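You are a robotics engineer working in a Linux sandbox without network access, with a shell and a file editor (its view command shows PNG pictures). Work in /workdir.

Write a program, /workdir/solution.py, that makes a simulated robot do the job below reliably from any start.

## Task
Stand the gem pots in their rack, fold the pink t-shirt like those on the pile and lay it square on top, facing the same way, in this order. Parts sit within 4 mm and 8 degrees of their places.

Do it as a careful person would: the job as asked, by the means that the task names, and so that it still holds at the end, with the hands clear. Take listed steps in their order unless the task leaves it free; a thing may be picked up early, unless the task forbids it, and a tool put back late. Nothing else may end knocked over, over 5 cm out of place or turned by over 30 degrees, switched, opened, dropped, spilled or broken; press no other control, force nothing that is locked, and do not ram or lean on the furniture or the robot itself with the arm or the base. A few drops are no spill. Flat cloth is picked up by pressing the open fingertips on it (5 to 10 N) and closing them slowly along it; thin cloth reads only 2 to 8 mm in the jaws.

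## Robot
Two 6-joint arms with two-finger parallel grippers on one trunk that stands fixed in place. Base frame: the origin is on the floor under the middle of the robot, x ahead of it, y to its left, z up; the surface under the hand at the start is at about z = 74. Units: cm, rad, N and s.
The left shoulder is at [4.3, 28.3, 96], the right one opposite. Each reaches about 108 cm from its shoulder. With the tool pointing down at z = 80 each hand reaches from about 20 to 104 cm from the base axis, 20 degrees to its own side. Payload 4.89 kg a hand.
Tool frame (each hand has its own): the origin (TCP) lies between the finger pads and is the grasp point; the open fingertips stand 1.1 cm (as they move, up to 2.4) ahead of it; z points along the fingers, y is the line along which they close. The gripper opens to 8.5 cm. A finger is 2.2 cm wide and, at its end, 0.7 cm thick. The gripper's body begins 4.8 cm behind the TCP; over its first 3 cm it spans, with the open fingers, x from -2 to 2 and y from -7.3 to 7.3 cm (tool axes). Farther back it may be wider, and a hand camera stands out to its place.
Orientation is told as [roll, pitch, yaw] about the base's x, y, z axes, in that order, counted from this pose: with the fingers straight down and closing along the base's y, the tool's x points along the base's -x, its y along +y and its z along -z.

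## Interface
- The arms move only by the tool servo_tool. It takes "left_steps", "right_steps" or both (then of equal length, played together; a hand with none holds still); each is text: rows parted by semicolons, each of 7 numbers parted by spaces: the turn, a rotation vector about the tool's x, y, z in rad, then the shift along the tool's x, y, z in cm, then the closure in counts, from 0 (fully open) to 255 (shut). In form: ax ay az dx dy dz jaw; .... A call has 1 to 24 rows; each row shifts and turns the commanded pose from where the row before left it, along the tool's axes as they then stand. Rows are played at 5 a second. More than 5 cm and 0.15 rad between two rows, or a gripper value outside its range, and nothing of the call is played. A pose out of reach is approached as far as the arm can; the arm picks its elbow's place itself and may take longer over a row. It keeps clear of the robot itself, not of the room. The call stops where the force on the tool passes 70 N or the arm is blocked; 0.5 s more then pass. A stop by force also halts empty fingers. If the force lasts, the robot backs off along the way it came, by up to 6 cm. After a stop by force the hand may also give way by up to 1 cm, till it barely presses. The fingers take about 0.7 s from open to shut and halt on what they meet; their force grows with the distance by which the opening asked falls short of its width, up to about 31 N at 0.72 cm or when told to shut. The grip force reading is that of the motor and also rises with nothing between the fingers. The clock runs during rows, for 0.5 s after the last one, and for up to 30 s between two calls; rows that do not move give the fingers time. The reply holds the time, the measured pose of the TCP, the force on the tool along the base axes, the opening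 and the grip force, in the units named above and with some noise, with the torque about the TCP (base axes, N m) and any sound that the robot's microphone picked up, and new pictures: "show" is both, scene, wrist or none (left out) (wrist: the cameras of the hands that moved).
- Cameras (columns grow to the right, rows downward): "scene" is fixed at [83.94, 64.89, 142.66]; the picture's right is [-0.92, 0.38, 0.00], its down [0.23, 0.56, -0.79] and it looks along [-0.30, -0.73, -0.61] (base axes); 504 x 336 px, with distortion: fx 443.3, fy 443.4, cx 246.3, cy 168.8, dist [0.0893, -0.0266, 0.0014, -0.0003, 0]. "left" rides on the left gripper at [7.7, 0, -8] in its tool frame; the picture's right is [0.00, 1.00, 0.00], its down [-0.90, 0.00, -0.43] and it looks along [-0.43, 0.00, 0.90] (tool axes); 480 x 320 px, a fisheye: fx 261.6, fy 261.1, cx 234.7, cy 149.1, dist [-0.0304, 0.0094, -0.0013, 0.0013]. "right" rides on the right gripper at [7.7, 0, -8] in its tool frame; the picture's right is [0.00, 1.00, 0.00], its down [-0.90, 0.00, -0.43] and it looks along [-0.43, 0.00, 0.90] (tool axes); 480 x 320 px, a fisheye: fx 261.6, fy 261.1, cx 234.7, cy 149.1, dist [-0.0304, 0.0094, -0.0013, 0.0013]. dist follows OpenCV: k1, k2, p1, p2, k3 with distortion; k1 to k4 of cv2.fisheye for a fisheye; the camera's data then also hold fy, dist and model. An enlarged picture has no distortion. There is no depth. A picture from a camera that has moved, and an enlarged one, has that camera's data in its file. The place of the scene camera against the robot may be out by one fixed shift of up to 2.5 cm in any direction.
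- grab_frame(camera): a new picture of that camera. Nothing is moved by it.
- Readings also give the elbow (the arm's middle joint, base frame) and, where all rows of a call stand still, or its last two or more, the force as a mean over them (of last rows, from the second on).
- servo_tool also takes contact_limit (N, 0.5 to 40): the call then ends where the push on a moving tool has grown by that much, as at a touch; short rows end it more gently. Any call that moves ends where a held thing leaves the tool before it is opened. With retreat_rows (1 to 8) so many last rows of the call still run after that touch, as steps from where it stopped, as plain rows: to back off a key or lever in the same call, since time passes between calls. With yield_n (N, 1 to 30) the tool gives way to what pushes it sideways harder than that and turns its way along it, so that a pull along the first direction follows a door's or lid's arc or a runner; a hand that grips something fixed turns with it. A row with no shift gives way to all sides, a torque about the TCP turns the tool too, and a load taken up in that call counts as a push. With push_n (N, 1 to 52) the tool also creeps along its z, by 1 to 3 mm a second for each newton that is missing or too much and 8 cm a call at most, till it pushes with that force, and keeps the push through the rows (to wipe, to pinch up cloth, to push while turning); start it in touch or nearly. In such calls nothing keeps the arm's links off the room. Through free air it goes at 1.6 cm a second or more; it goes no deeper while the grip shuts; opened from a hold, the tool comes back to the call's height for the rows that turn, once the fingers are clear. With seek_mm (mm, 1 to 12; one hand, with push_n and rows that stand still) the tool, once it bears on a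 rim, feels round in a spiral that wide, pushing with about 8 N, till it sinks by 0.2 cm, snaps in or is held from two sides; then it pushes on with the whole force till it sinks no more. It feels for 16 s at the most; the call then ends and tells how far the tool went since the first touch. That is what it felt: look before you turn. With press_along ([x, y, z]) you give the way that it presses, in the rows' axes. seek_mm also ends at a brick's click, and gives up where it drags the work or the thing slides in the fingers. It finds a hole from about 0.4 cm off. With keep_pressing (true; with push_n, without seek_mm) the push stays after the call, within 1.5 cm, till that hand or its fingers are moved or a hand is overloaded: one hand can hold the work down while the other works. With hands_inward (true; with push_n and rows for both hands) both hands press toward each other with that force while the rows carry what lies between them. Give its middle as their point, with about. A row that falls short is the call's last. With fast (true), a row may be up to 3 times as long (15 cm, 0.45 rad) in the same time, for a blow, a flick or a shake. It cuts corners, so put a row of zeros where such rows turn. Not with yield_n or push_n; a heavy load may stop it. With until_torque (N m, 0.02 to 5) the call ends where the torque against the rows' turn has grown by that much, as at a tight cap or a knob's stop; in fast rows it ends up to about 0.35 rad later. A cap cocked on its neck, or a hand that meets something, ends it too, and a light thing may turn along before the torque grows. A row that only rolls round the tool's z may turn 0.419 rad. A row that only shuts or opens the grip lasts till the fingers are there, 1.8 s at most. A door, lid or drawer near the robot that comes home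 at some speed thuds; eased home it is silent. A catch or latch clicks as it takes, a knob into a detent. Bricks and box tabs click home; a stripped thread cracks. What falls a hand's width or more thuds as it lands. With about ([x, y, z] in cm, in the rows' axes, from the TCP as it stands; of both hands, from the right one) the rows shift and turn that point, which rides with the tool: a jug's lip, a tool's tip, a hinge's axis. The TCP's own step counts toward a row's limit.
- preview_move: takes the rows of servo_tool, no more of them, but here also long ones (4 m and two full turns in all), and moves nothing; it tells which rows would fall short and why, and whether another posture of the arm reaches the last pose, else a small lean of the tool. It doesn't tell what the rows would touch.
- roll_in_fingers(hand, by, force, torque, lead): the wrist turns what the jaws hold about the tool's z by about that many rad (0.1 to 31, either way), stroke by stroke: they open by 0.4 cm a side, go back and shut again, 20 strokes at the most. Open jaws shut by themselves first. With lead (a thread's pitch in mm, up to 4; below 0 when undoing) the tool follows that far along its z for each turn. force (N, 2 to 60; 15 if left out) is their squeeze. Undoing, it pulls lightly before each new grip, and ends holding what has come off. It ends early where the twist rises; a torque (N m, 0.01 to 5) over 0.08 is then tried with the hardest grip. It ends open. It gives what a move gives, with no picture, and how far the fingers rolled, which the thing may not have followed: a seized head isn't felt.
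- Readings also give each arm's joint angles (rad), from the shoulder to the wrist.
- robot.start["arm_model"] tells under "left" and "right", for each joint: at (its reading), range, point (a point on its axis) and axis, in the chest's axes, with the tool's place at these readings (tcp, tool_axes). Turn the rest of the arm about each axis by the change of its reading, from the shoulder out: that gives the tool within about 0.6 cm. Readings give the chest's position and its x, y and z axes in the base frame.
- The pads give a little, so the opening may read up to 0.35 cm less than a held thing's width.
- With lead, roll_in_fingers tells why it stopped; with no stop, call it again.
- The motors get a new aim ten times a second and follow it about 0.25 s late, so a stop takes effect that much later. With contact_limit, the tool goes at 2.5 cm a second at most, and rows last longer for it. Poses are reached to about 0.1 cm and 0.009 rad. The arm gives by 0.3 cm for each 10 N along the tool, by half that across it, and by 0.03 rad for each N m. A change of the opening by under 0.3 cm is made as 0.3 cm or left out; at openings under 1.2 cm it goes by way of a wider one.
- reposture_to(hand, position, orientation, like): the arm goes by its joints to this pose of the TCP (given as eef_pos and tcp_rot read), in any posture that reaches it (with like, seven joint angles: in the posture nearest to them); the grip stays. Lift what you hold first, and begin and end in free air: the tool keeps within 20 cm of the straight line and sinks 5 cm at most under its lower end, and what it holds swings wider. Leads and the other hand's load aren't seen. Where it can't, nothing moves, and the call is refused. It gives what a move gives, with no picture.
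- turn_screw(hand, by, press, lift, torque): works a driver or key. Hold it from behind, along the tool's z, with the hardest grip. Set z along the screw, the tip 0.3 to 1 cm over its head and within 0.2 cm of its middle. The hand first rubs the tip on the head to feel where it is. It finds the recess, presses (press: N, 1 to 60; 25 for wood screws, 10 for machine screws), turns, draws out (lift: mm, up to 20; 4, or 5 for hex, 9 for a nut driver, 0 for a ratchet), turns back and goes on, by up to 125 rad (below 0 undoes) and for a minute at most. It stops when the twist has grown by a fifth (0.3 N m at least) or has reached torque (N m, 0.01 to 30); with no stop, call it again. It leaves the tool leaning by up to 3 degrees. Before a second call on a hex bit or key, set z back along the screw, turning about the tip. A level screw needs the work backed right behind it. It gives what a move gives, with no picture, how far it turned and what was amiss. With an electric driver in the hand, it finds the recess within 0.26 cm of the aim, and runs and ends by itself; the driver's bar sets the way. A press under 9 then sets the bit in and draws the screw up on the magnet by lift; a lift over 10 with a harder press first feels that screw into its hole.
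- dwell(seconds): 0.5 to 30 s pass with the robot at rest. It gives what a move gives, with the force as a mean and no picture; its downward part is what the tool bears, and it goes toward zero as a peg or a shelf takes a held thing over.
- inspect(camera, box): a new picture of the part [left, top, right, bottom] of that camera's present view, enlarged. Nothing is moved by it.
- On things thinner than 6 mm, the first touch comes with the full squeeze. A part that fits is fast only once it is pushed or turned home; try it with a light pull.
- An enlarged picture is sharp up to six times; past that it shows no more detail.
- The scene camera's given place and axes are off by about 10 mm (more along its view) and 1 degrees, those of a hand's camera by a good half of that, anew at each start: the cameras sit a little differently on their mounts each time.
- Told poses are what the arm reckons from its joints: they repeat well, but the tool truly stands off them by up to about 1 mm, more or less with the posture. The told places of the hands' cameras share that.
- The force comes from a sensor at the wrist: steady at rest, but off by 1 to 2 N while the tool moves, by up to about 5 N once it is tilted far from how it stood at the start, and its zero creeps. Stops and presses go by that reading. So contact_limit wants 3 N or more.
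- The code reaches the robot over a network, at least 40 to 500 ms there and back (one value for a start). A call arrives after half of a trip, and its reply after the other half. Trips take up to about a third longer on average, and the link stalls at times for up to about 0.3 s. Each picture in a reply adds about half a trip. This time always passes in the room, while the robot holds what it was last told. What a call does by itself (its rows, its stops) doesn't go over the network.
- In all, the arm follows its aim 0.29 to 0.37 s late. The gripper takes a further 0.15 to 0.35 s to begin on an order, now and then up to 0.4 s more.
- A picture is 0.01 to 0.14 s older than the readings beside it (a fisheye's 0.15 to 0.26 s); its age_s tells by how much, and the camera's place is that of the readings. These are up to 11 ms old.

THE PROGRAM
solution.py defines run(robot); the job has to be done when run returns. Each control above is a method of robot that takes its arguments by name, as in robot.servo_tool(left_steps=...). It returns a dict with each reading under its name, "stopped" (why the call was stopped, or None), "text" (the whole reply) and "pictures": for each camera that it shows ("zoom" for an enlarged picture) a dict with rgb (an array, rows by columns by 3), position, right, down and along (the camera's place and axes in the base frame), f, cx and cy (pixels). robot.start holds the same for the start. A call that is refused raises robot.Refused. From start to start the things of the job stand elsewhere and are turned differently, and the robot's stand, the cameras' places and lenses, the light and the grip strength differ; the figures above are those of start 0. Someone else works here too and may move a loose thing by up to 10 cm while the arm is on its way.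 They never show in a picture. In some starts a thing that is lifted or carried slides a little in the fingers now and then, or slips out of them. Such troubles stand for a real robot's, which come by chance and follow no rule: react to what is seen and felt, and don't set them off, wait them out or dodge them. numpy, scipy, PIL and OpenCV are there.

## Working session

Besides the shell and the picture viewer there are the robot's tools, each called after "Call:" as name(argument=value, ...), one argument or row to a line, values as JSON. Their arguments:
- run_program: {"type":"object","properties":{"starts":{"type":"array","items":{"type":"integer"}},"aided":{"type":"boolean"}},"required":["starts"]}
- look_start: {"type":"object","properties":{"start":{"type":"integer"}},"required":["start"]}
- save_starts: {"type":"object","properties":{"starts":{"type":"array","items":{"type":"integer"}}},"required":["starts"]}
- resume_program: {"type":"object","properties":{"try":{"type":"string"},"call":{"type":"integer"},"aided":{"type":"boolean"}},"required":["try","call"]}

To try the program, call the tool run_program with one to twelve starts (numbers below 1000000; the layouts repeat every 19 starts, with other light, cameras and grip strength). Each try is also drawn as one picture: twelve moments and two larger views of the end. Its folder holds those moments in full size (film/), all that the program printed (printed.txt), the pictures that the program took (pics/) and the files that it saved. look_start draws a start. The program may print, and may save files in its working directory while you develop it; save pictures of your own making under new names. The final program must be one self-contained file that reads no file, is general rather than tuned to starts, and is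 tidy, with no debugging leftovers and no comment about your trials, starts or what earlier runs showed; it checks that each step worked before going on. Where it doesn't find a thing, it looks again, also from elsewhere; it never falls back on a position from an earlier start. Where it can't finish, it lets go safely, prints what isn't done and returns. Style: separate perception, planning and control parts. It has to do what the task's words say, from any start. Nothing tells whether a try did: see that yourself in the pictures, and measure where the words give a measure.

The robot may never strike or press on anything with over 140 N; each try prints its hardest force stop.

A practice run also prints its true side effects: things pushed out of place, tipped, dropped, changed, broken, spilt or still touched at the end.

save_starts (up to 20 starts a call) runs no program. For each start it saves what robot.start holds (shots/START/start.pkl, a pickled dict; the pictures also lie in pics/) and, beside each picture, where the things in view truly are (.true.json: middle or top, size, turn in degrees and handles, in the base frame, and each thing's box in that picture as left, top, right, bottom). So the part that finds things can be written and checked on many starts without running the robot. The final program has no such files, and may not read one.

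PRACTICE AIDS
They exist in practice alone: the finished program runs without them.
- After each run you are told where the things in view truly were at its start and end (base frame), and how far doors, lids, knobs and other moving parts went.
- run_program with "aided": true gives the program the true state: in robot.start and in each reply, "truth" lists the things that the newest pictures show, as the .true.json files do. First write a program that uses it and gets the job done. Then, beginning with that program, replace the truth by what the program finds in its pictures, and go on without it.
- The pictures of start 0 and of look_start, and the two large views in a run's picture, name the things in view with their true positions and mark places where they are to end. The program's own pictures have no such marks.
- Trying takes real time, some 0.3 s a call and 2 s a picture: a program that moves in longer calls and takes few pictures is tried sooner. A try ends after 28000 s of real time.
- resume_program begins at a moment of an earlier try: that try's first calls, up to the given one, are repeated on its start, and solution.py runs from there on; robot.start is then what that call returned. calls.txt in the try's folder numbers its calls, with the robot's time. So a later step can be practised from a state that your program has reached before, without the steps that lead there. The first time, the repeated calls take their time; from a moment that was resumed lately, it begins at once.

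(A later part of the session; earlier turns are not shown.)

```bash
cd /workdir; cat src/d_plan.py src/e_control.py
```

```text
# --------------------------------------------------------------------------- planning

Pose = namedtuple("Pose", "position axes opening")
Room = namedtuple("Room", "z near far left rack pile")
Pinch = namedtuple("Pinch", "xy yaw lean")

PARKED = {hand: Pose(np.array([45.0, 47.0 * SIDE[hand], 108.0]), FINGERS_DOWN, FULL_OPENING)
          for hand in HANDS}
LEANS = np.arange(0.0, 0.56, 0.05)
EASY_REACH = 97.0               # from the arm's base to a pinch, with a moderate lean
CARRY_HEIGHT = 46.0             # of the fingertips, with the shirt hanging from them
FOLD_ALLOWANCE = 2.0            # cloth that a crease and a pinch use up
FOLD_BITE = 1.25                # from an edge to the pinch that folds it in


def within_reach(hand, position, axes):
    wrist = position - HAND_LENGTH * axes[:, 2] - ARM_BASE[hand]
    swing = np.arcsin(min(ARM_OFFSET / max(length(wrist[:2]), 1e-6), 1.0))
    outward = at_height(heading(bearing(wrist) + SIDE[hand] * swing), 0.0)
    link = unit(np.cross(axes[:, 2], np.cross(UP, outward)))
    end = wrist - WRIST_LINK * link
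    return np.hypot(end @ outward, end[2]) < ARM_LENGTH


def tip_pose(tip, axes, opening):
    return Pose(np.asarray(tip, float) - TIP * axes[:, 2], axes, opening)


def reaching(hand, tip, axes, opening):
    """The pose that puts the fingertips at a point, leaning outward no more than needed."""
    outward = unit((np.asarray(tip) - ARM_BASE[hand])[:2])
    for lean in np.arange(0.0, 1.0, 0.02):
        pose = tip_pose(tip, leaned(axes, outward, lean), opening)
        if within_reach(hand, pose.position, pose.axes):
            break
    return pose


def looking(hand, point, height, opening, yaw=0.0, lean=-0.15):
    """A pose with the camera over a point, or as near to that as the arm gets."""
    outward = unit((np.asarray(point) - ARM_BASE[hand])[:2])
    for back in np.arange(0.0, height, 1.0):
        axes = leaned(fingers_down(yaw, lean), outward, np.arctan(back / height))
        position = point + at_height(-back * outward, height) - axes @ CAMERA_AT
        if within_reach(hand, position, axes):
            break
    return Pose(position, axes, opening)


def distance_from_base(hand, points):
    return length(np.asarray(points, float)[..., :2] - ARM_BASE[hand][:2])


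def free_space(room, points):
    """How far points lie from the rack and the pile, and inside the table's edges."""
    points = np.asarray(points, float)
    return np.min([box_distance(room.rack, RACK_HALF, points),
                   box_distance(room.pile.frame, room.pile.half + 1.0, points),
                   points[..., 0] - room.near, room.far - points[..., 0],
                   room.left - points[..., 1], points[..., 1] - room.pile.frame.y], axis=0)


def wells_of(rack):
    return rack.out([(u, 0.0) for u in WELLS])


def peering(lean):
    """How far past a well the hand goes for its camera to see the well behind a held pot."""
    return max(4.0 - 14.0 * lean, 0.0)


def plan_pot(room, pot, well, others):
    """The hand, the lean of its fingers and its yaws at the pot and at the well."""
    yaws = np.arange(-1.5, 1.51, 0.1)

    def crowding(yaw):
        fingers = pot + np.outer([-4.5, 4.5], heading(yaw + np.pi / 2))
        gaps = [box_distance(room.rack, RACK_HALF, fingers),
                box_distance(room.pile.frame, room.pile.half + 1.0, fingers)]
        gaps += [length(fingers - other) - LID_RADIUS for other in others]
        return max(3.0 - np.min(gaps), 0.0) + 0.2 * abs(yaw)

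    def hidden(yaw):
        return abs(np.cos(yaw - room.rack.angle)) + 0.4 * abs(yaw)

    def reaches(hand, xy, yaw, lean):
        ahead = xy + peering(lean) * heading(yaw)
        return within_reach(hand, at_height(ahead, room.z + 13.0), fingers_down(yaw, lean))

    for lean in LEANS:
        for hand in sorted(HANDS, key=lambda hand: distance_from_base(hand, [pot, well]).max()):
            at_pot, at_well = ([yaw for yaw in yaws if reaches(hand, xy, yaw, lean)] for xy in (pot, well))
            if at_pot and at_well:
                return hand, lean, min(at_pot, key=crowding), min(at_well, key=hidden)
    raise Trouble("a pot or its well is out of reach")


def pinch_poses(pinches, z, opening):
    return {hand: tip_pose(at_height(pinch.xy, z), fingers_down(pinch.yaw, pinch.lean), opening)
            for hand, pinch in pinches.items()}


def pinch_options(hand, xy, across, z):
    """A few distinct ways to pinch at a point, each with its cost; the jaws close near to `across`."""
    options = []
    for ideal, least_lean in product(wrap(bearing(across) + np.array([-0.5, 0.5]) * np.pi), (0.0, 0.35)):
        ways = sorted((2.0 * abs(twist) + lean + 0.2 * abs(ideal + twist), ideal + twist, lean)
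                      for twist, lean in product(np.arange(-1.35, 1.36, 0.15), LEANS[LEANS > least_lean - 0.01]))
        for cost, yaw, lean in ways:
            if abs(yaw) < 2.5 and within_reach(hand, *tip_pose(at_height(xy, z + 3.0), fingers_down(yaw, lean), 0.0)[:2]):
                options.append((cost, Pinch(xy, yaw, lean)))
                break
    return options


def ways_to_pinch(sharings, z):
    """All ways to pinch, the best first. A sharing gives each hand a spot: point, closing direction."""
    ways = []
    for sharing in sharings:
        for options in product(*(pinch_options(hand, *spot, z) for hand, spot in sharing.items())):
            costs, pinches = zip(*options)
            cost, way = sum(costs), dict(zip(sharing, pinches))
            if len(way) == 2:
                # The hands had better not cross, nor have their cameras between them.
                span = way["left"].xy - way["right"].xy
                crowded = sum(min(-SIDE[hand] * heading(way[hand].yaw) @ unit(span), 0.0) for hand in HANDS)
                cost += -unit(span)[1] - 15.0 * crowded / length(span)
            ways.append((cost, way))
    return [way for _, way in sorted(ways, key=lambda way: way[0])]


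def either_way(spots):
    return [dict(zip(HANDS, spots)), dict(zip(HANDS, spots[::-1]))]


def bite(tip, depth):
    """The spot where a tip of the cloth is pinched."""
    return tip.xy + depth * tip.inward, tip.inward


def first_tip(tips, middle, tried, goal):
    """Of the untried tips that stick out farthest, the one nearest to where it is to go."""
    tips = [tip for tip in tips if distance_from_base("left", tip.xy) < EASY_REACH + 3.0]
    tips = [tip for tip in tips if all(length(tip.xy - old) > 8.0 for old in tried)] or tips
    if not tips:
        raise Trouble("the shirt is out of reach")
    farthest = max(length(tip.xy - middle) for tip in tips)
    return min((tip for tip in tips if length(tip.xy - middle) > farthest - 1.5),
               key=lambda tip: length(tip.xy - goal))


def neighbouring_tips(tips, released):
    """The tip that hung lowest in the last lay, and one a shirt's width from it; or None."""
    across = heading(bearing(released[1] - released[0]) + np.pi / 2)
    lowest = max(tips, key=lambda tip: abs((tip.xy - released[0]) @ across))
    partners = [tip for tip in tips if 27.0 < length(tip.xy - lowest.xy) < 36.0]
    untouched = [tip for tip in partners if length(np.array(released) - tip.xy).min() > 10.0]
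    return [lowest, min(untouched or partners, key=lambda tip: tip.bulk)] if partners else None


def plan_place(room, shapes, duties, angles):
    """The frame where shapes (outline, margin, weight) have room and duties (hand, point, weight) are in reach."""
    xs, ys = np.arange(room.near, room.near + 40.0, 1.0), np.arange(room.pile.frame.y, room.left, 1.0)
    origins = np.stack(np.meshgrid(xs, ys, indexing="ij"), -1).reshape(-1, 1, 2)
    best = (np.inf, None)
    for angle in angles:
        turned = Frame(0.0, 0.0, angle)
        cost = 4.0 * abs(angle - np.median(angles))
        for outline, margin, weight in shapes:
            points = along_outline(outline, 2.5)
            points = np.vstack([points, (points + points.mean(axis=0))[::2] / 2])
            space = free_space(room, origins + turned.out(points)).min(axis=1)
            cost = cost + weight * np.maximum(margin - space, 0.0)
        for hand, point, weight in duties:
            distance = distance_from_base(hand, origins[:, 0] + turned.out(point))
            cost = cost + weight * np.maximum(distance - EASY_REACH, 0.0) + 0.02 * distance
        if cost.min() < best[0]:
            best = (cost.min(), Frame(*origins[cost.argmin(), 0], angle))
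    return best[1]


def rectangle(first, last, half_width):
    return np.array([(first, half_width), (last, half_width), (last, -half_width), (first, -half_width)])


def place_for_dragging(room):
    """Where the left hand draws the shirt out, the trailing end at the origin."""
    run = rectangle(0.0, 46.0, 11.0)
    return plan_place(room, [(run, 4.0, 20.0), (run, 8.0, 0.15)], [("right", (0.0, 0.0), 3.0)],
                      np.pi / 2 + np.arange(-3, 4) * 0.1)


def place_for_opening(room):
    """Where both hands lay the shirt out by two tips, the trailing edge at the origin."""
    body, sleeves = rectangle(0.0, 40.0, HALF_BODY), rectangle(20.0, 40.0, 22.0)
    return plan_place(room, [(body, 4.0, 20.0), (sleeves, 2.0, 20.0), (body, 8.0, 0.15)],
                      [(hand, (36.0, 20.0 * SIDE[hand]), 1.0) for hand in HANDS], np.arange(-4, 5) * 0.1)


def place_for_folding(room):
    """Where the flat shirt is folded, the collar at the origin."""
    body = rectangle(0.0, SHIRT_LENGTH + 2.0, HALF_BODY)
    duties = [("right", (SHIRT_LENGTH, -13.0), 3.0), ("left", (SHIRT_LENGTH, -14.0), 3.0),
              ("right", (12.0, 21.0), 0.7)]
    return plan_place(room, [(body, 3.5, 20.0), (SHIRT_OUTLINE, 4.0, 20.0), (body, 8.0, 0.15)], duties,
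                      np.arange(-4, 5) * 0.05)


def place_for_turning(room):
    """Where the shirt is laid crosswise, so that the hands can change corners."""
    body = rectangle(0.0, SHIRT_LENGTH + 2.0, HALF_BODY)
    duties = [("right", (SHIRT_LENGTH, 14.0), 3.0), ("right", (0.0, -14.0), 1.0)]
    return plan_place(room, [(body, 1.5, 20.0), (body, 4.0, 1.0)], duties, -1.5 + np.arange(-2, 3) * 0.1)


class Hold(namedtuple("Hold", "offsets yaws leans")):
    """Hands that carry cloth together: each one's offset across, yaw and lean in a moving frame."""

    def poses(self, frame, z, lean=0.0):
        """`lean` swings the fingers toward the frame's first axis."""
        return {hand: reaching(hand, at_height(frame.out((0.0, offset)), z),
                               leaned(fingers_down(frame.angle + self.yaws[hand], self.leans[hand]),
                                      frame.axes[0], lean), 0.0)
                for hand, offset in self.offsets.items()}

    def widened(self, by):
        return self._replace(offsets={hand: offset + SIDE[hand] * by / 2 for hand, offset in self.offsets.items()})

    @property
    def width(self):
        return self.offsets["left"] - self.offsets["right"]


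def hold_of(pinches):
    """The hold that two pinches make, and its frame; the left hand is on its left."""
    span = pinches["left"].xy - pinches["right"].xy
    frame = Frame(*(pinches["right"].xy + span / 2), wrap(bearing(span) - np.pi / 2))
    return Hold({hand: SIDE[hand] * length(span) / 2 for hand in HANDS},
                {hand: pinches[hand].yaw - frame.angle for hand in HANDS},
                {hand: pinches[hand].lean if length(span) < 20.0 else 0.0 for hand in HANDS}), frame


def shifted(frame, u, v=0.0):
    return Frame(*frame.out((u, v)), frame.angle)


def carrying(hold, stations):
    """Poses along stations (frame, height, lean), close enough to keep the hands' spacing."""
    values = np.array([(*frame, z, lean) for frame, z, lean in stations])
    values[:, 2] = np.unwrap(values[:, 2])
    steps = []
    for first, last in zip(values[:-1], values[1:]):
        change = np.abs(last - first)
        count = int(np.ceil(max(length(change[[0, 1, 3]]) / 4.0, change[[2, 4]].max() / 0.12, 1.0)))
        steps.extend(np.linspace(first, last, count + 1)[1:])
    return [hold.poses(Frame(*step[:3]), *step[3:]) for step in steps]


def lifting(start, above, z, level=0.0):
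    """The stations that lift cloth off the table, or a level over it, till it hangs at another frame."""
    return [(start, z + level, 0.0), (start, z + 8.0 + 6.0 * level, 0.0), (above, z + CARRY_HEIGHT, 0.0)]


def laying(goal, run, z, end_height):
    """The stations that lay hanging cloth down from a frame's origin along its first axis."""
    return [(goal, z + CARRY_HEIGHT, 0.0), (goal, z + min(run, 41.0), 0.0), (shifted(goal, run), z + end_height, 0.0)]


def folding_arc(pinches, crease, z, rise):
    """Poses that carry pinched cloth in an arc over a crease, along that frame's first axis."""
    steps = []
    for share in np.linspace(0.0, 1.0, 9)[1:]:
        step = {}
        for hand, pinch in pinches.items():
            way = max(-2 * crease.into(pinch.xy)[0] - FOLD_ALLOWANCE, 2.0)
            height = z + 0.2 + min(0.15 * way, rise) * share + 0.4 * way * np.sin(np.pi * share)
            tip = at_height(pinch.xy + crease.axes[0] * way * (1.0 - np.cos(np.pi * share)) / 2, height)
            step[hand] = reaching(hand, tip, fingers_down(pinch.yaw, pinch.lean), 0.0)
        steps.append(step)
    return steps


def onto_pile(start, hanging, pile, z):
    """The stations that lift a packet by its collar end and draw it over the pile's near edge.

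    It is left a little short, so that a stroke over its top can draw it home.
    """
    top, edge = z + PILE_HEIGHT + 0.4, -pile.half[0] - 3.5
    high = top + hanging + 7.0
    lay = [(shifted(pile.frame, edge + radius * np.sin(angle)), top + radius * np.cos(angle) + 2.0 * share, 0.0)
           for share, angle, radius in np.linspace((0.0, -0.25, hanging - 1.0), (1.0, np.pi / 2, hanging), 8)]
    lift = [(shifted(start, hanging * (1.0 - np.cos(angle))), z + hanging * np.sin(angle), 0.0)
            for angle in np.linspace(0.0, np.pi / 2, 4)]
    lift += [(lift[-1][0], high, 0.0), (lay[0][0], high, 0.0)]
    return lift, lift[-1:] + lay


STROKING = Hold({"left": 6.3, "right": -6.3}, {"left": -np.pi / 2, "right": np.pi / 2}, {"left": 0.15, "right": 0.15})


def stroke_between(packet, pile, smoothing):
    """The frames where a stroke that slides a packet home starts and ends.

    The cloth gives before it slides, so the stroke overshoots; one that starts nearer the
    collar also draws the top layer smooth.
    """
    change = np.subtract(pile.frame, packet.frame) * (1.0 + 1.0 / misplacement(packet, pile))
    ahead = 3.5 if smoothing else 0.0
    return shifted(packet.frame, ahead), shifted(Frame(*np.add(packet.frame, change)), ahead)


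# ---------------------------------------------------------------------------- control

class Arms:
    """Both arms: turns poses into rows and keeps the newest readings."""

    def __init__(self, robot):
        self.robot, self.readings = robot, dict(robot.start)
        self.aims = {hand: self.pose(hand) for hand in HANDS}

    def pose(self, hand):
        axes = Rotation.from_euler("xyz", self.readings[hand + "_tcp_rot"]).as_matrix() @ FINGERS_DOWN
        return Pose(np.array(self.readings[hand + "_eef_pos"], float), axes, self.opening(hand))

    def tip(self, hand):
        return self.aims[hand].position + TIP * self.aims[hand].axes[:, 2]

    def force(self, hand):
        return np.array(self.readings[hand + "_force"], float)

    def opening(self, hand):
        return min(float(self.readings[hand + "_opening"]), FULL_OPENING)

    def offset(self, hands, shift=(0.0, 0.0, 0.0), opening=None):
        """The present aims, shifted or with another opening."""
        return {hand: Pose(self.aims[hand].position + shift, self.aims[hand].axes,
                           self.aims[hand].opening if opening is None else opening) for hand in hands}

    def play(self, steps, pace=4.5, rest=0, **options):
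        """Move through steps ({hand: pose}) in straight lines; gives why it stopped, or None."""
        hands = [hand for hand in HANDS if any(hand in step for step in steps)]
        poses = [{hand: self.aims[hand] for hand in hands}]
        for step in steps:
            poses += between(poses[-1], {**poses[-1], **step}, pace)
        poses += poses[-1:] * rest
        for first in range(0, len(poses) - 1, 24):
            part = poses[first:first + 25]
            reply = self.robot.servo_tool(**rows(part), **options)
            self.readings.update(reply)
            self.aims.update(part[-1])
            for hand in hands:
                if reply["stopped"] or hand + " hand out of reach" in reply["text"]:
                    self.aims[hand] = self.pose(hand)._replace(opening=self.aims[hand].opening)
            if reply["stopped"]:
                return reply["stopped"]
        return None

    def can(self, steps):
        """Whether the arms could go through the steps, as far as the robot foresees."""
        hands = [hand for hand in HANDS if any(hand in step for step in steps)]
        poses = [{hand: self.aims[hand] for hand in hands}]
        for step in steps:
            poses.append({**poses[-1], **step})
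        chosen = {0, 1, 2, *np.linspace(3, len(steps), 21).round().astype(int)}
        try:
            reply = self.robot.preview_move(**rows([pose for k, pose in enumerate(poses) if k in chosen]))
        except self.robot.Refused:
            return False
        return "fall short" not in reply["text"]

    def move(self, steps, **options):
        """Like play, but nothing is expected to stop the move."""
        stopped = self.play(steps, **options)
        if stopped:
            raise Trouble("a move was stopped: " + stopped)

    def arrive(self, steps, tolerance=0.6, **options):
        """Move, come to rest in free air, and make up for what the last step missed."""
        goal = steps[-1]
        for _ in range(3):
            self.move(steps, rest=2, **options)
            miss = 0.0
            for hand, pose in goal.items():
                reached = self.pose(hand)
                askew = length(Rotation.from_matrix(reached.axes.T @ pose.axes).as_rotvec())
                self.aims[hand] = Pose(reached.position, reached.axes if askew > 0.02 else pose.axes, pose.opening)
                miss = max(miss, length(reached.position - pose.position), 10.0 * (askew - 0.02))
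            if miss < tolerance:
                return
            steps = [goal]
        if miss > tolerance + 1.0:
            raise Trouble("a hand could not get to its place")

    def make_way(self, hand):
        """The steps that take the other hand out of this one's way."""
        other = OTHER[hand]
        parked = length(self.aims[other].position - PARKED[other].position) < 3.0
        return [] if parked else [{other: PARKED[other]}]

    def rise(self, z):
        """Lift any fingertips that are below z."""
        low = {hand: z - self.tip(hand)[2] for hand in HANDS if self.tip(hand)[2] < z - 0.5}
        if low:
            self.play([{hand: reaching(hand, self.tip(hand) + UP * lift, *self.aims[hand][1:])
                        for hand, lift in low.items()}])

    def press(self, goal, force):
        """Go down to just over the goal, then on till each hand pushes with the force."""
        def above(height):
            return {hand: pose._replace(position=pose.position + UP * height) for hand, pose in goal.items()}

        self.arrive([above(2.5)])
        unloaded = {hand: self.force(hand)[2] for hand in goal}
        heights = dict.fromkeys(goal, 2.5)
        for attempt in range(14):
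            missing = {hand: force - (self.force(hand)[2] - unloaded[hand]) for hand in goal}
            if max(map(abs, missing.values())) < 0.3 * force:
                return
            for hand, lack in missing.items():
                free = lack > force - 1.0
                heights[hand] -= np.clip(heights[hand] - 0.2, 0.3, 1.2) if free else lack / 25.0
            if min(heights.values()) < -2.0:
                break
            self.move([{hand: above(heights[hand])[hand] for hand in goal}], rest=2)
        raise Trouble("the fingertips found nothing to press on")

    def shut(self, hands):
        """Close the jaws slowly, giving way to the fingertips as they reach forward."""
        start = self.offset(hands)
        self.move([{hand: Pose(pose.position + UP * 0.1 * share, pose.axes, pose.opening * (1.0 - share))
                    for hand, pose in start.items()} for share in (0.25, 0.5, 0.75, 1.0)], rest=1)


def between(first, last, pace):
    """Evenly spaced steps from one set of poses to another, short enough for rows."""
    turns = {hand: Rotation.from_matrix(first[hand].axes.T @ last[hand].axes).as_rotvec() for hand in first}
    count = max(max(length(last[hand].position - first[hand].position) / pace, length(turns[hand]) / 0.14)
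                for hand in first)
    return [{hand: Pose((1 - share) * first[hand].position + share * last[hand].position,
                        first[hand].axes @ turn(turns[hand] * share),
                        (1 - share) * first[hand].opening + share * last[hand].opening) for hand in first}
            for share in np.linspace(0.0, 1.0, max(int(np.ceil(count)), 1) + 1)[1:]]


def rows(poses):
    """The robot's rows that lead through a list of {hand: pose}."""
    return {hand + "_steps": ";".join(row(first[hand], last[hand]) for first, last in zip(poses, poses[1:]))
            for hand in poses[0]}


def row(first, last):
    numbers = (*Rotation.from_matrix(first.axes.T @ last.axes).as_rotvec(),
               *(first.axes.T @ (last.position - first.position)))
    closure = int(np.clip(round(255 * (1.0 - last.opening / FULL_OPENING)), 0, 255))
    return " ".join("%.5f" % number for number in numbers) + " %d" % closure


class Eyes:
    """The hands' cameras, with what has been learnt about their mounts and colours."""

    def __init__(self, arms):
        self.arms = arms
        self.mounts = {hand: np.zeros(6) for hand in HANDS}
        self.woods = {hand: np.zeros(3) for hand in HANDS}

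    def develop(self, hand, picture):
        return View(picture, self.mounts[hand], self.woods[hand])

    def view(self, hand, point, radius):
        """An enlarged view of a disc round a point, from where the hand is."""
        lens, pose = self.arms.robot.start["pictures"][hand], self.arms.pose(hand)
        ring = point + at_height(radius * heading(np.linspace(0.0, 2 * np.pi, 24)).T, 0.0)
        in_tool = (ring - pose.position) @ pose.axes - CAMERA_AT
        down, right, along = (in_tool @ turn([0.0, -CAMERA_TILT, 0.0])).T * [[-1], [1], [1]]
        aside = np.hypot(right, down) + 1e-9
        pixels = np.array([right, down]) * lens["f"] * np.arctan2(aside, along) / aside
        size = np.array(np.shape(lens["rgb"])[1::-1])
        low = np.clip(pixels.min(axis=1) + (lens["cx"], lens["cy"]), 0, size - 60)
        high = np.clip(pixels.max(axis=1) + (lens["cx"], lens["cy"]), low + 60, size)
        reply = self.arms.robot.inspect(camera=hand, box=[int(v) for v in (*low, *high)])
        return self.develop(hand, reply["pictures"]["zoom"])

    def look(self, hand, point, radius, height, alone=True, **attitude):
        """Bring a camera over a point and view the disc round it."""
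        opening = self.arms.aims[hand].opening and FULL_OPENING
        pose = looking(hand, point, height, opening, **attitude)
        self.arms.arrive((self.arms.make_way(hand) if alone else []) + [{hand: pose}], tolerance=5.0)
        return self.view(hand, point, radius)
```

```bash
cd /workdir; cat src/f_pots.py
```

```text
# -------------------------------------------------------------------------------- job

SAFE_HEIGHT = 11.0              # of the fingertips over the table, between actions
LID_GRIP = 0.7                  # of the TCP over the middle of a lid


class Workplace:
    """The robot and what it knows of the table."""

    def __init__(self, robot):
        self.arms = Arms(robot)
        self.eyes = Eyes(self.arms)
        self.room = Room(NOMINAL_TABLE, None, None, None, None, None)

    def on_table(self, xy, height=0.0):
        return at_height(xy, self.room.z + height)

    def nearer_hand(self, xy):
        return min(HANDS, key=lambda hand: distance_from_base(hand, xy))

    def overviews(self):
        """Wide views of the table, as (hand, middle, view); later ones look from elsewhere."""
        for ahead, aside in ((0.0, 0.0), (16.0, -10.0), (-12.0, 12.0)):
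            middles = {hand: np.array([62.0 + ahead, 3.0 + SIDE[hand] * (25.0 + aside)]) for hand in HANDS}
            self.arms.arrive([{hand: looking(hand, self.on_table(middles[hand] - (4.0, 0.0)), 56.0, FULL_OPENING)
                               for hand in HANDS}], tolerance=5.0)
            yield [(hand, middles[hand], self.eyes.view(hand, self.on_table(middles[hand]), 45.0))
                   for hand in HANDS]

    def lids_in(self, views):
        """The places of the lids in several views, each once."""
        places = []
        for _, middle, view in views:
            for lid in find_lids(view, middle, 48.0, self.room.z + LID_MIDDLE):
                if all(length(lid.xy - place) > 3.5 for place in places):
                    places.append(lid.xy)
        return places

    def survey(self):
        """Find the table's edges, the rack and the pile; gives the pots' places."""
        pots, found = [], dict(near=None, far=None, left=None, rack=None, pile=None)
        for number, views in enumerate(self.overviews()):
            if number == 0:
                for hand, middle, view in views:
                    self.eyes.woods[hand] = wood_tone(view.plan(middle * (1.0, 0.6), 22.0, self.room.z, 2))
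                views = [(hand, middle, self.eyes.develop(hand, view.picture)) for hand, middle, view in views]
            pots = max(pots, self.lids_in(views), key=len)
            for hand, middle, view in views:
                seen = dict(zip(found, find_table(view.plan(middle, 55.0, self.room.z, 2)))) if hand == "left" else {}
                seen["rack"] = find_rack(view, middle, 40.0, self.room.z + RACK_HEIGHT)
                seen["pile"] = find_pile(view, middle, 45.0, self.room.z + PILE_HEIGHT)
                found.update({name: thing for name, thing in seen.items() if thing is not None})
            if len(pots) >= len(WELLS) and all(thing is not None for thing in found.values()):
                break
        missing = [name for name, thing in found.items() if thing is None] + ([] if pots else ["pots"])
        if missing:
            raise Trouble("could not find: " + ", ".join(missing))
        self.room = self.room._replace(**found)
        return pots

    def calibrate(self, pots):
        """Learn the cameras' mounting errors by viewing the lids from several sides."""
        middle, sightings = self.on_table(np.median(pots, axis=0), LID_MIDDLE), []
        lids = np.array([self.on_table(pot, LID_MIDDLE + WELL_FLOOR * (
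            box_distance(self.room.rack, RACK_HALF, pot) < 0.0)) for pot in pots])
        for hand in HANDS:
            for yaw, height, lean in ((0.0, 44.0, -0.25), (1.3, 26.0, -0.1), (-1.3, 26.0, -0.4)):
                view = self.eyes.look(hand, middle, 16.0, height, yaw=yaw, lean=lean)
                for lid in find_lids(view, middle[:2], 25.0, middle[2], free=True):
                    gaps = length(lids[:, :2] - lid.xy)
                    if lid.round and gaps.min() < 3.0:
                        sightings.append((hand, view, gaps.argmin(), view.local(at_height(lid.xy, lid.z))))
        self.eyes.mounts, lids = calibrate(sightings, lids)
        return list(lids[:, :2])

    def let_go(self):
        """Put down whatever the hands hold where they are, and lift them clear."""
        arms = self.arms
        for hand in HANDS:
            if arms.aims[hand].opening == 0.0 and arms.opening(hand) > 2.0:
                drop = arms.tip(hand)[2] - self.room.z - 1.0
                arms.play([arms.offset([hand], -UP * drop)], pace=1.0, contact_limit=5.0)
        arms.play([arms.offset(HANDS, opening=5.5)], rest=2)
        arms.rise(self.room.z + SAFE_HEIGHT)

    def withdraw(self):
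        self.let_go()
        self.arms.play([PARKED], rest=2)


class PotJob:
    """Stands the pots in the rack."""

    def __init__(self, place, pots):
        self.place, self.arms, self.eyes = place, place.arms, place.eyes
        self.loose = pots

    def run(self):
        for _ in range(10):
            try:
                empty = self.inspect_rack()
                if not empty:
                    return
                self.move_pot(empty)
            except Trouble as trouble:
                print("Pots:", trouble)
                self.place.let_go()
                self.loose = []
        if self.inspect_rack():
            raise Trouble("not all pots stand in the rack")

    def locate_rack(self, hand):
        """Look at the rack, from higher up if it has gone; gives the view."""
        place, top = self.place, self.place.room.z + RACK_HEIGHT
        for radius, height, yaw in ((12.0, 23.0, 0.0), (24.0, 36.0, 0.0), (12.0, 23.0, 0.6),
                                    (32.0, 46.0, -0.6), (12.0, 23.0, 0.0)):
            origin = place.room.rack.origin
            view = self.eyes.look(hand, at_height(origin, top), radius, height, yaw=yaw)
            if self.update_rack(find_rack(view, origin, radius, top)) and radius < 20.0:
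                return view
        raise Trouble("the rack is not to be seen")

    def update_rack(self, rack):
        """Take in a new sighting of the rack, keeping the order of its wells."""
        if rack is not None:
            before = self.place.room.rack.angle
            rack = rack._replace(angle=before + wrap(2 * (rack.angle - before)) / 2)
            self.place.room = self.place.room._replace(rack=rack)
        return rack is not None

    def inspect_rack(self):
        """The numbers of the wells with no pot standing in them."""
        view = self.locate_rack(self.place.nearer_hand(self.place.room.rack.origin))
        room = self.place.room
        wells, z = wells_of(room.rack), room.z + WELL_FLOOR + LID_MIDDLE
        lids = find_lids(view, room.rack.origin, 15.0, z, free=True)
        self.seated = [lid.xy for lid in lids
                       if lid.round and length(wells - lid.xy).min() < 0.45 and lid.z < z + 0.4]
        astray = [lid.xy for lid in lids if box_distance(room.rack, RACK_HALF, lid.xy) < 1.0]
        self.loose = self.unseated(astray) + self.unseated(self.loose, astray)
        return [number for number, well in enumerate(wells)
                if all(length(well - pot) > 1.0 for pot in self.seated)]

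    def unseated(self, pots, known=()):
        return [pot for pot in pots if all(length(pot - other) > 2.5 for other in [*self.seated, *known])]

    def move_pot(self, empty):
        if not self.loose:
            for views in self.place.overviews():
                self.loose = self.unseated(self.place.lids_in(views))
                if self.loose:
                    break
            else:
                raise Trouble("no loose pot is to be seen")
        pot = self.loose.pop(0)
        wells = wells_of(self.place.room.rack)
        free = [number for number in empty if all(length(wells[number] - other) > 4.2 for other in self.loose)]
        number = min(free or empty, key=lambda number: length(wells[number] - pot))
        self.insert(number, *self.pick(pot, wells[number]))

    def sight_pot(self, view, pot, radius):
        """The lid of the loose pot nearest to where one was, or None."""
        lids = find_lids(view, pot, radius, self.place.room.z + LID_MIDDLE, free=True)
        lids = [lid for lid in lids if lid.round and self.unseated([lid.xy], self.loose)]
        return min(lids, key=lambda lid: length(lid.xy - pot), default=None)

    def pick(self, pot, well):
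        """Take a pot by its lid, following it if it has been moved."""
        arms, place = self.arms, self.place
        for _ in range(5):
            hand, lean, yaw, well_yaw = plan_pot(place.room, pot, well, self.loose + self.seated)
            axes = fingers_down(yaw, lean)
            arms.arrive(arms.make_way(hand) + [{hand: Pose(place.on_table(pot, 12.0), axes, 7.0)}])
            lid = self.sight_pot(self.eyes.view(hand, place.on_table(pot, LID_MIDDLE), 5.0), pot, 7.0)
            if lid is not None and length(lid.xy - pot) < 1.5:
                grip = at_height(lid.xy, max(lid.z, place.room.z + LID_MIDDLE) + LID_GRIP)
                arms.arrive([{hand: Pose(grip + UP * 3.0, axes, 7.0)}], tolerance=0.2)
                arms.move([{hand: Pose(grip, axes, 7.0)}], pace=1.0, contact_limit=6.0)
                arms.move([arms.offset([hand], opening=0.0)], rest=1)
                self.check_grip(hand)
                arms.move([arms.offset([hand], UP * 6.0)], pace=2.5)
                self.check_grip(hand)
                return hand, well_yaw, lean
            lid = lid or self.sight_pot(self.eyes.look(hand, place.on_table(pot), 18.0, 36.0), pot, 20.0)
            if lid is None:
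                break
            pot = lid.xy
        raise Trouble("a pot is no longer where it was")

    def check_grip(self, hand):
        if abs(self.arms.opening(hand) - 2 * LID_RADIUS) > 0.8:
            raise Trouble("no pot is between the fingers")

    def aim_at_well(self, number, hand, yaw, lean):
        """Where the TCP is once the held pot stands in a well; one camera pose shows both."""
        arms, z = self.arms, self.place.room.z
        for _ in range(3):
            before = self.place.room.rack
            well = wells_of(before)[number]
            over = at_height(well + peering(lean) * heading(yaw), z + 12.0)
            arms.arrive([{hand: Pose(over, fingers_down(yaw, lean), 0.0)}], pace=3.5)
            self.check_grip(hand)
            view = self.eyes.view(hand, at_height((well + before.origin) / 2, z + RACK_HEIGHT), 12.0)
            rack = fit_rack(view, before, z + RACK_HEIGHT)
            if rack is not None and length(rack.origin - before.origin) < 1.0:
                self.update_rack(rack)
                break
            self.locate_rack(hand)
        tcp = arms.pose(hand).position
        held = tcp - UP * LID_GRIP
        lid = fit_lid(self.eyes.view(hand, held, 3.0), held[:2], held[2], free=True)
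        if lid is not None and lid.round and length(at_height(lid.xy, lid.z) - held) < 2.0:
            held = at_height(lid.xy, lid.z)
        return at_height(wells_of(self.place.room.rack)[number], z + WELL_FLOOR + LID_MIDDLE) + tcp - held

    def insert(self, number, hand, yaw, lean):
        """Lower the held pot into a well, trying round about if it meets the rim."""
        arms, axes = self.arms, fingers_down(yaw, lean)
        home = self.aim_at_well(number, hand, yaw, lean)
        depth = RACK_HEIGHT - WELL_FLOOR
        arms.arrive([{hand: Pose(home + UP * 5.5, axes, 0.0)}])
        ring = [radius * heading(angle) for radius in (0.25, 0.5) for angle in np.arange(6) * 2.1 + np.arange(6) // 3]
        for aside in [np.zeros(2)] + ring:
            aim = home + at_height(aside, 0.0)
            arms.arrive([{hand: Pose(aim + UP * (depth + 0.6), axes, 0.0)}], tolerance=0.07, pace=2.0)
            self.check_grip(hand)
            arms.play([{hand: Pose(aim - UP * 0.6, axes, 0.0)}], pace=0.25, contact_limit=3.5)
            if arms.pose(hand).position[2] < home[2] + depth / 2:
                break
            arms.move([arms.offset([hand], UP * 0.6)])
        arms.move([arms.offset([hand], opening=5.2)], rest=1)
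        arms.move([arms.offset([hand], UP * 8.0)], pace=2.5)
```

```bash
cd /workdir; cat src/g_shirt.py
```

```text
HEM_MISFIT = 0.65               # of a hem that lies straight
HEM_END = 7.3                   # from the collar to where the halving fold lets go


class ShirtJob:
    """Spreads the shirt face down, folds its sides in and lays it, halved, on the pile."""

    def __init__(self, place):
        self.place, self.arms, self.eyes = place, place.arms, place.eyes
        self.middle = np.array([place.room.near + 24.0, place.room.left - 32.0])
        self.tried, self.released, self.on_pile = [], [], False

    @property
    def room(self):
        return self.place.room

    def run(self):
        for _ in range(3):
            try:
                self.clear_pile()
                self.stack(*self.halve(*self.fold_sides(*self.spread())))
                self.square_up()
                return
            except Trouble as trouble:
                print("Shirt:", trouble)
                self.place.let_go()
        raise Trouble("the shirt does not lie folded on the pile")

    # Looking.

    def measure_pile(self):
        pile, top = self.room.pile, self.room.z + PILE_HEIGHT
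        for radius, height in ((17.0, 38.0), (28.0, 50.0)):
            view = self.eyes.look("right", at_height(pile.frame.origin, top), radius, height, lean=-0.25)
            seen = find_pile(view, pile.frame.origin, radius + 4.0, top)
            if seen is not None:
                self.place.room = self.room._replace(pile=seen)
                return

    def see(self, thickness=0.6):
        """The whole shirt from above; follows it, and searches the table if it is gone."""
        z, cloth = self.room.z + thickness, None
        for radius, height in ((33.0, 50.0), (40.0, 56.0), (40.0, 56.0)):
            view = self.eyes.look("left", at_height(self.middle - (3.0, 0.0), z), radius, height)
            cloth = find_cloth(view, self.middle, radius + 12.0, z) or self.search()
            self.middle = (cloth.outline.min(axis=0) + cloth.outline.max(axis=0)) / 2
            if cloth.whole:
                break
        return cloth

    def see_on_pile(self):
        origin, z = self.room.pile.frame.origin, self.room.z + PILE_HEIGHT + 1.5
        for radius, height in ((19.0, 42.0), (30.0, 52.0)):
            cloth = find_cloth(self.eyes.look("right", at_height(origin, z), radius, height, lean=-0.25),
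                               origin, radius + 5.0, z)
            if cloth is not None and cloth.whole:
                break
        return cloth

    def search(self):
        for views in self.place.overviews():
            seen = [find_cloth(view, middle, 55.0, self.room.z) for _, middle, view in views]
            if any(seen):
                return max(filter(None, seen), key=lambda cloth: cloth.area)._replace(whole=False)
        raise Trouble("the shirt is not to be seen")

    # Handling cloth.

    def choose(self, sharings, sequel, level=0.0):
        """The best way to pinch from which the arms can also make the moves that follow, or None."""
        z = self.room.z + level
        for pinches in ways_to_pinch(sharings, z):
            if self.arms.can([pinch_poses(pinches, z + height, 4.0) for height in (SAFE_HEIGHT, 0.0)]
                             + sequel(pinches)):
                return pinches
        return None

    def pinch(self, pinches, opening=4.0, level=0.0):
        """Press the open fingertips on the cloth and close them along it."""
        if pinches is None:
            raise Trouble("a part of the shirt is out of reach")
        self.arms.move([pinch_poses(pinches, self.room.z + level + SAFE_HEIGHT, opening)])
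        self.arms.press(pinch_poses(pinches, self.room.z + level, opening), 6.5)
        self.arms.shut(pinches)
        self.check_hold(pinches)

    def carry(self, hold, stations, rest=1):
        self.arms.move(carrying(hold, stations), rest=rest)
        self.check_hold(hold.offsets)

    def check_hold(self, hands):
        if any(self.arms.opening(hand) < 0.12 for hand in hands):
            raise Trouble("there is no cloth between the fingers")

    def release(self, hands, direction, opening=2.5, wipe=3.0, lift=0.4):
        """Open the jaws, brush the pinched edge flat, and lift the hands."""
        arms, stroke = self.arms, at_height(direction * wipe, lift)
        arms.move([arms.offset(hands, opening=opening)], rest=1)
        arms.move([{hand: reaching(hand, arms.tip(hand) + stroke, *arms.aims[hand][1:]) for hand in hands}], pace=1.5)
        arms.rise(arms.tip(next(iter(hands)))[2] + SAFE_HEIGHT)

    def attempt(self, action, *arguments):
        """Do an action whose outcome the next look will tell."""
        try:
            action(*arguments)
        except Trouble as trouble:
            print("Shirt:", trouble)
            self.place.let_go()

    def tauten(self, hold, frame, widest):
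        """Move the hands apart till the cloth between them pulls."""
        def pull():
            return (self.arms.force("right") - self.arms.force("left"))[:2] @ frame.axes[1] / 2

        top = self.room.z + CARRY_HEIGHT
        self.arms.move([hold.poses(frame, top)], rest=3)
        slack = pull()
        while pull() - slack < 1.8 and hold.width < widest:
            hold = hold.widened(1.5)
            self.arms.move([hold.poses(frame, top)], rest=2)
        return hold.widened(-0.5)

    # Spreading.

    def spread(self):
        """Lay the shirt out again and again till it lies flat and face down."""
        lays = []
        for _ in range(14):
            cloth = self.see()
            guess, misfit = find_hem(cloth)
            flat = lies_flat(cloth, guess) if misfit < 2 * HEM_MISFIT else None
            face_up = print_area(cloth) > 2.0
            if flat and not face_up and self.handy(flat):
                return cloth, flat
            released, self.released = self.released, []
            try:
                if ((flat or misfit < HEM_MISFIT) and lays[-3:] != ["hem"] * 3
                        and self.lay_by_hem(cloth, flat or guess, face_up)):
                    lays.append("hem")
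                elif released and lays[-2:] != ["corners"] * 2 and self.lay_by_corners(cloth, released):
                    lays.append("corners")
                else:
                    lays.append("ends")
                    self.lay_by_ends(cloth)
            except Trouble as trouble:
                print("Shirt:", trouble)
                self.place.let_go()
        raise Trouble("the shirt would not lie flat")

    def handy(self, frame):
        """Whether a flat shirt can be folded where it lies."""
        body = frame.out(along_outline(rectangle(0.0, SHIRT_LENGTH, HALF_BODY), 2.0))
        return (abs(wrap(frame.angle)) < 0.7 and free_space(self.room, body).min() > 0.5
                and distance_from_base("left", body).max() < EASY_REACH + 5.0
                and distance_from_base("right", frame.out((4.0, -7.0))) < EASY_REACH)

    def draw_out(self, spot, level=0.0):
        """Lift the shirt at a spot with the left hand and draw it over the table; gives its run."""
        z, run = self.room.z, place_for_dragging(self.room)
        hold = Hold({"left": 0.0}, {"left": -np.pi / 2}, {"left": 0.0})

        def dragging(pinches):
            start = Frame(*pinches["left"].xy, pinches["left"].yaw + np.pi / 2)
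            return lifting(start, run, z, level), laying(run, 44.0, z, 3.0)

        self.arms.move(self.arms.make_way("left"))
        pinches = self.choose([{"left": spot}], lambda way: carrying(hold, sum(dragging(way), [])), level)
        self.pinch(pinches, level=level)
        self.middle = run.out((22.0, 0.0))
        for stations in dragging(pinches):
            self.carry(hold, stations, rest=5)
        return run

    def lay_by_ends(self, cloth):
        """Draw the shirt out by one tip, take its far end too, and lay it down between them."""
        tip = first_tip(find_tips(cloth), cloth.middle, self.tried, place_for_dragging(self.room).origin)
        self.tried = [tip.xy]
        z, run = self.room.z, self.draw_out(bite(tip, 2.2))
        first = {"left": Pinch(run.out((44.0, 0.0)), run.angle - np.pi / 2, 0.0)}
        view = self.eyes.look("right", at_height(run.out((6.0, 0.0)), z + 0.6), 22.0, 38.0, alone=False)
        trail = find_cloth(view, run.out((10.0, 0.0)), 30.0, z + 0.6)
        if trail is None:
            raise Trouble("the shirt did not follow the hand")
        tip = tip_at(trail, trail.outline[length(trail.outline - first["left"].xy).argmax()])
        goal = place_for_opening(self.room)
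        second = self.choose([{"right": bite(tip, 1.3)}], lambda way: self.spreading({**first, **way}, goal, 36.0))
        self.pinch(second, opening=3.4)
        self.lay({**first, **second}, goal, 36.0, 3.0, 50.0)

    def lay_by_corners(self, cloth, released):
        """Lay the shirt down by two neighbouring corners, if the last lay has shown such."""
        tips, goal = neighbouring_tips(find_tips(cloth), released), place_for_opening(self.room)
        pinches = tips and self.choose(either_way([bite(tip, 1.6) for tip in tips]),
                                       lambda way: self.spreading(way, goal, 36.0))
        if pinches:
            self.pinch(pinches)
            self.lay(pinches, goal, 36.0, 3.0, 50.0)
        return bool(pinches)

    def lay_by_hem(self, cloth, frame, face_up):
        """Lift the shirt by the corners of its hem, if the hands can, and lay it down again."""
        spots = []
        # It lands face down if the left hand has the side that is on the left when it lies so.
        for side in (-1.0, 1.0) if face_up else (1.0, -1.0):
            aim = frame.out((SHIRT_LENGTH + 2.0, side * (HALF_BODY + 2.0)))
            corner = cloth.outline[length(cloth.outline - aim).argmin()]
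            spots.append((corner - frame.axes.T @ (1.2, side * 1.8), frame.axes[0]))
        for sharing, place in zip(either_way(spots), (place_for_folding, place_for_turning)):
            goal = shifted(place(self.room), -2.0)
            pinches = self.choose([sharing], lambda way: self.spreading(way, goal, SHIRT_LENGTH))
            if pinches:
                self.pinch(pinches)
                self.lay(pinches, goal, SHIRT_LENGTH, 1.0, 2 * HALF_BODY)
                return True
        return False

    def spreading(self, pinches, goal, run):
        """The poses of a lay, to try it out beforehand."""
        hold, start = hold_of(pinches)
        return carrying(hold, lifting(start, shifted(goal, 10.0), self.room.z) + laying(goal, run, self.room.z, 1.0))

    def lay(self, pinches, goal, run, end_height, widest):
        """Lift the shirt, stretch it between the hands and lay it down along a frame."""
        hold, start = hold_of(pinches)
        z, above, hold = self.room.z, shifted(goal, 10.0), hold.widened(-2.0)
        self.carry(hold, lifting(start, above, z))
        hold = self.tauten(hold, above, widest)
        stations = laying(goal, run, z, end_height)
        self.carry(hold, [(above, z + CARRY_HEIGHT, 0.0), stations[0]], rest=5)
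        self.middle = goal.out((run / 2, 0.0))
        self.carry(hold, stations)
        self.tried = self.released = [self.arms.tip(hand)[:2] for hand in HANDS]
        self.release(HANDS, goal.axes[0])

    # Folding.

    def fold_sides(self, cloth, frame):
        """Fold both sides in over the back, till nothing stands out past the creases."""
        width = 2 * self.room.pile.half[1] + 0.4
        crease = width / 2
        for side in (-1.0, 1.0):
            for attempt in range(5):
                spots = self.standing_out(cloth, frame, side, crease)
                if not spots:
                    break
                if attempt == 4:
                    raise Trouble("a side of the shirt will not stay folded")
                self.attempt(self.fold_over, Frame(*frame.out((0.0, side * crease)), frame.angle - side * np.pi / 2),
                             [frame.out(spot * (1.0, side)) for spot in spots], 3.0, 3.6)
                cloth = self.see()
            made = np.median(flank(cloth, frame, side, 6.0, 38.0)[:, 1])
            crease = np.clip(width - made, crease - 0.7, crease + 0.7)
        return cloth, frame

    @staticmethod
    def standing_out(cloth, frame, side, crease):
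        """Where to take the sleeve and the hem of a side, as far as they are not folded in."""
        edge = flank(cloth, frame, side, 3.0, SHIRT_LENGTH + 2.0)
        out = edge[edge[:, 1] > crease + 1.8]
        stations = []
        if np.any(out[:, 0] < 21.0):
            sleeve = out[out[:, 0] < 21.0]
            stations.append(min(sleeve[sleeve[:, 1].argmax(), 0] + 0.3, sleeve[-1, 0]))
        if np.any(out[:, 0] > 27.0):
            stations.append(out[-1, 0] - 1.8)
        if len(out) and not stations:
            stations.append(out[:, 0].mean())
        return [np.array([u, np.interp(u, *edge.T) - FOLD_BITE]) for u in stations]

    def fold_over(self, crease, points, opening, rise):
        """Carry points over a crease: together if both hands reach, else the first of them."""
        def arc(way):
            return folding_arc(way, crease, self.room.z, rise)

        spots = [(point, crease.axes[0]) for point in points]
        pinches = self.choose(either_way(spots), arc) if len(spots) == 2 else None
        if pinches is None:
            hand = self.place.nearer_hand(points[0])
            self.arms.move(self.arms.make_way(hand))
            pinches = self.choose([{hand: spots[0]}], arc)
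        self.pinch(pinches, opening)
        self.arms.move(arc(pinches))
        self.release(pinches, crease.axes[0])

    def halve(self, cloth, frame):
        """Fold the strip's hem up to just short of its shoulders."""
        for _ in range(3):
            strip = fit_packet(cloth.outline, frame.angle)
            if strip.half[0] < SHIRT_LENGTH / 2 - 2.0 or strip.half[1] > self.room.pile.half[1] + 3.0:
                break
            crease = shifted(strip.frame, (HEM_END - 1.5 - FOLD_ALLOWANCE) / 2)
            self.attempt(self.fold_over, crease._replace(angle=crease.angle + np.pi),
                         end_points(cloth.outline, strip, 1.0) - 1.5 * strip.frame.axes[0], 3.2, 3.0)
            cloth = self.see(1.5)
            packet = fit_packet(cloth.outline, strip.frame.angle)
            if np.all(np.abs(packet.half - self.room.pile.half - (0.8, 0.4)) < 1.5):
                return cloth, packet
        raise Trouble("the shirt did not fold in half")

    # Stacking.

    def stack(self, cloth, packet):
        """Lift the packet by its collar end and lay it, face up, on the pile."""
        self.measure_pile()
        for depth in (1.3, 2.2, 3.0):
            shoulders = end_points(cloth.outline, packet, -1.0)
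            hold, lift, lay = self.grip_packet(packet, shoulders, depth)
            self.carry(hold, lift[:3])
            if not any(self.left_behind(hand, point + 2.0 * packet.frame.axes[0])
                       for hand, point in zip(HANDS, shoulders)):
                break
            self.carry(hold, [lift[2], lift[1], (lift[0][0], self.room.z + 2.0, 0.0)])
            self.release(HANDS, -packet.frame.axes[0], 4.0, 4.0)
            cloth = self.see(1.5)
            packet = fit_packet(cloth.outline, packet.frame.angle)
        else:
            raise Trouble("the fingers do not get hold of the whole packet")
        self.on_pile = True
        self.carry(hold, lift[2:], rest=6)
        self.carry(hold, lay)
        self.release(HANDS, self.room.pile.frame.axes[0], 4.0, 7.0, 0.0)

    def grip_packet(self, packet, shoulders, depth):
        """Pinch shoulders and hem together, the outer fingers starting on the bare table."""
        def stacking(way):
            hold, start = hold_of(way)
            return (hold, *onto_pile(start, packet.half[0] - grip - opening / 2, self.room.pile, self.room.z))

        edges = packet.frame.into(shoulders)[:, 0]
        grip, apart = edges.mean() + depth, max(packet.half[1] - 2.4, 6.4)
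        opening = np.clip(2 * (grip - edges.min() + 0.5), 5.6, 8.0)
        sharing = {hand: (packet.frame.out((grip, SIDE[hand] * apart)), packet.frame.axes[0]) for hand in HANDS}
        pinches = self.choose([sharing], lambda way: carrying(stacking(way)[0], sum(stacking(way)[1:], [])))
        self.pinch(pinches, opening)
        return stacking(pinches)

    def left_behind(self, hand, xy):
        """Whether cloth still lies at a point under a lifted hand."""
        z = self.room.z + 0.4
        return self.eyes.view(hand, at_height(xy, z), 8.0).plan(xy, 1.0, z, 10).pink().mean() > 0.5

    def square_up(self):
        """Stroke the packet into line with the pile, which also smooths it, and check it."""
        pile = self.room.pile
        for stroke in range(6):
            cloth = self.see_on_pile()
            if cloth is None:
                raise Trouble("the shirt is not on the pile")
            packet = fit_packet(cloth.outline, pile.frame.angle)
            if stroke == 5 or misplacement(packet, pile) < 1.0 or np.abs(packet.half - pile.half).max() > 2.5:
                break
            self.slide(*stroke_between(packet, pile, smoothing=stroke == 0))
        flaw = flaw_of(cloth, packet, pile)
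        if flaw:
            raise Trouble("the shirt on the pile " + flaw)

    def slide(self, start, goal):
        """Press shut fingertips lightly on the packet and carry them from one frame to another."""
        arms, top = self.arms, self.room.z + PILE_HEIGHT + 1.0
        first, last = STROKING.poses(start, top), STROKING.poses(goal, top)
        arms.move([STROKING.poses(start, top + SAFE_HEIGHT)])
        arms.press(first, 3.6)
        sunk = {hand: UP * (first[hand].position - arms.aims[hand].position)[2] for hand in HANDS}
        arms.move([{hand: pose._replace(position=pose.position - sunk[hand]) for hand, pose in last.items()}],
                  pace=0.8, rest=1)
        arms.rise(top + SAFE_HEIGHT)

    def clear_pile(self):
        """Take the shirt off the pile again if an earlier attempt has left it there."""
        cloth = self.see_on_pile() if self.on_pile else None
        if cloth is not None:
            points = cloth.plan.grid[morph(cloth.mask, cv2.MORPH_ERODE, 2.0 * cloth.plan.scale)]
            depths = -box_distance(*self.room.pile, points)
            if len(points) and depths.max() > 2.5:
                run = self.draw_out((points[depths.argmax()], self.room.pile.frame.axes[0]), PILE_HEIGHT + 0.4)
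                self.release(["left"], run.axes[0], 4.0)
        self.on_pile = False


def run(robot):
    place = Workplace(robot)
    undone = ["standing the pots in the rack", "folding the shirt onto the pile"]
    try:
        PotJob(place, place.calibrate(place.survey())).run()
        undone.pop(0)
        ShirtJob(place).run()
        undone.pop(0)
    except (Trouble, robot.Refused) as trouble:
        print("Not done: %s (%s)." % (" and ".join(undone), trouble))
    place.withdraw()
```

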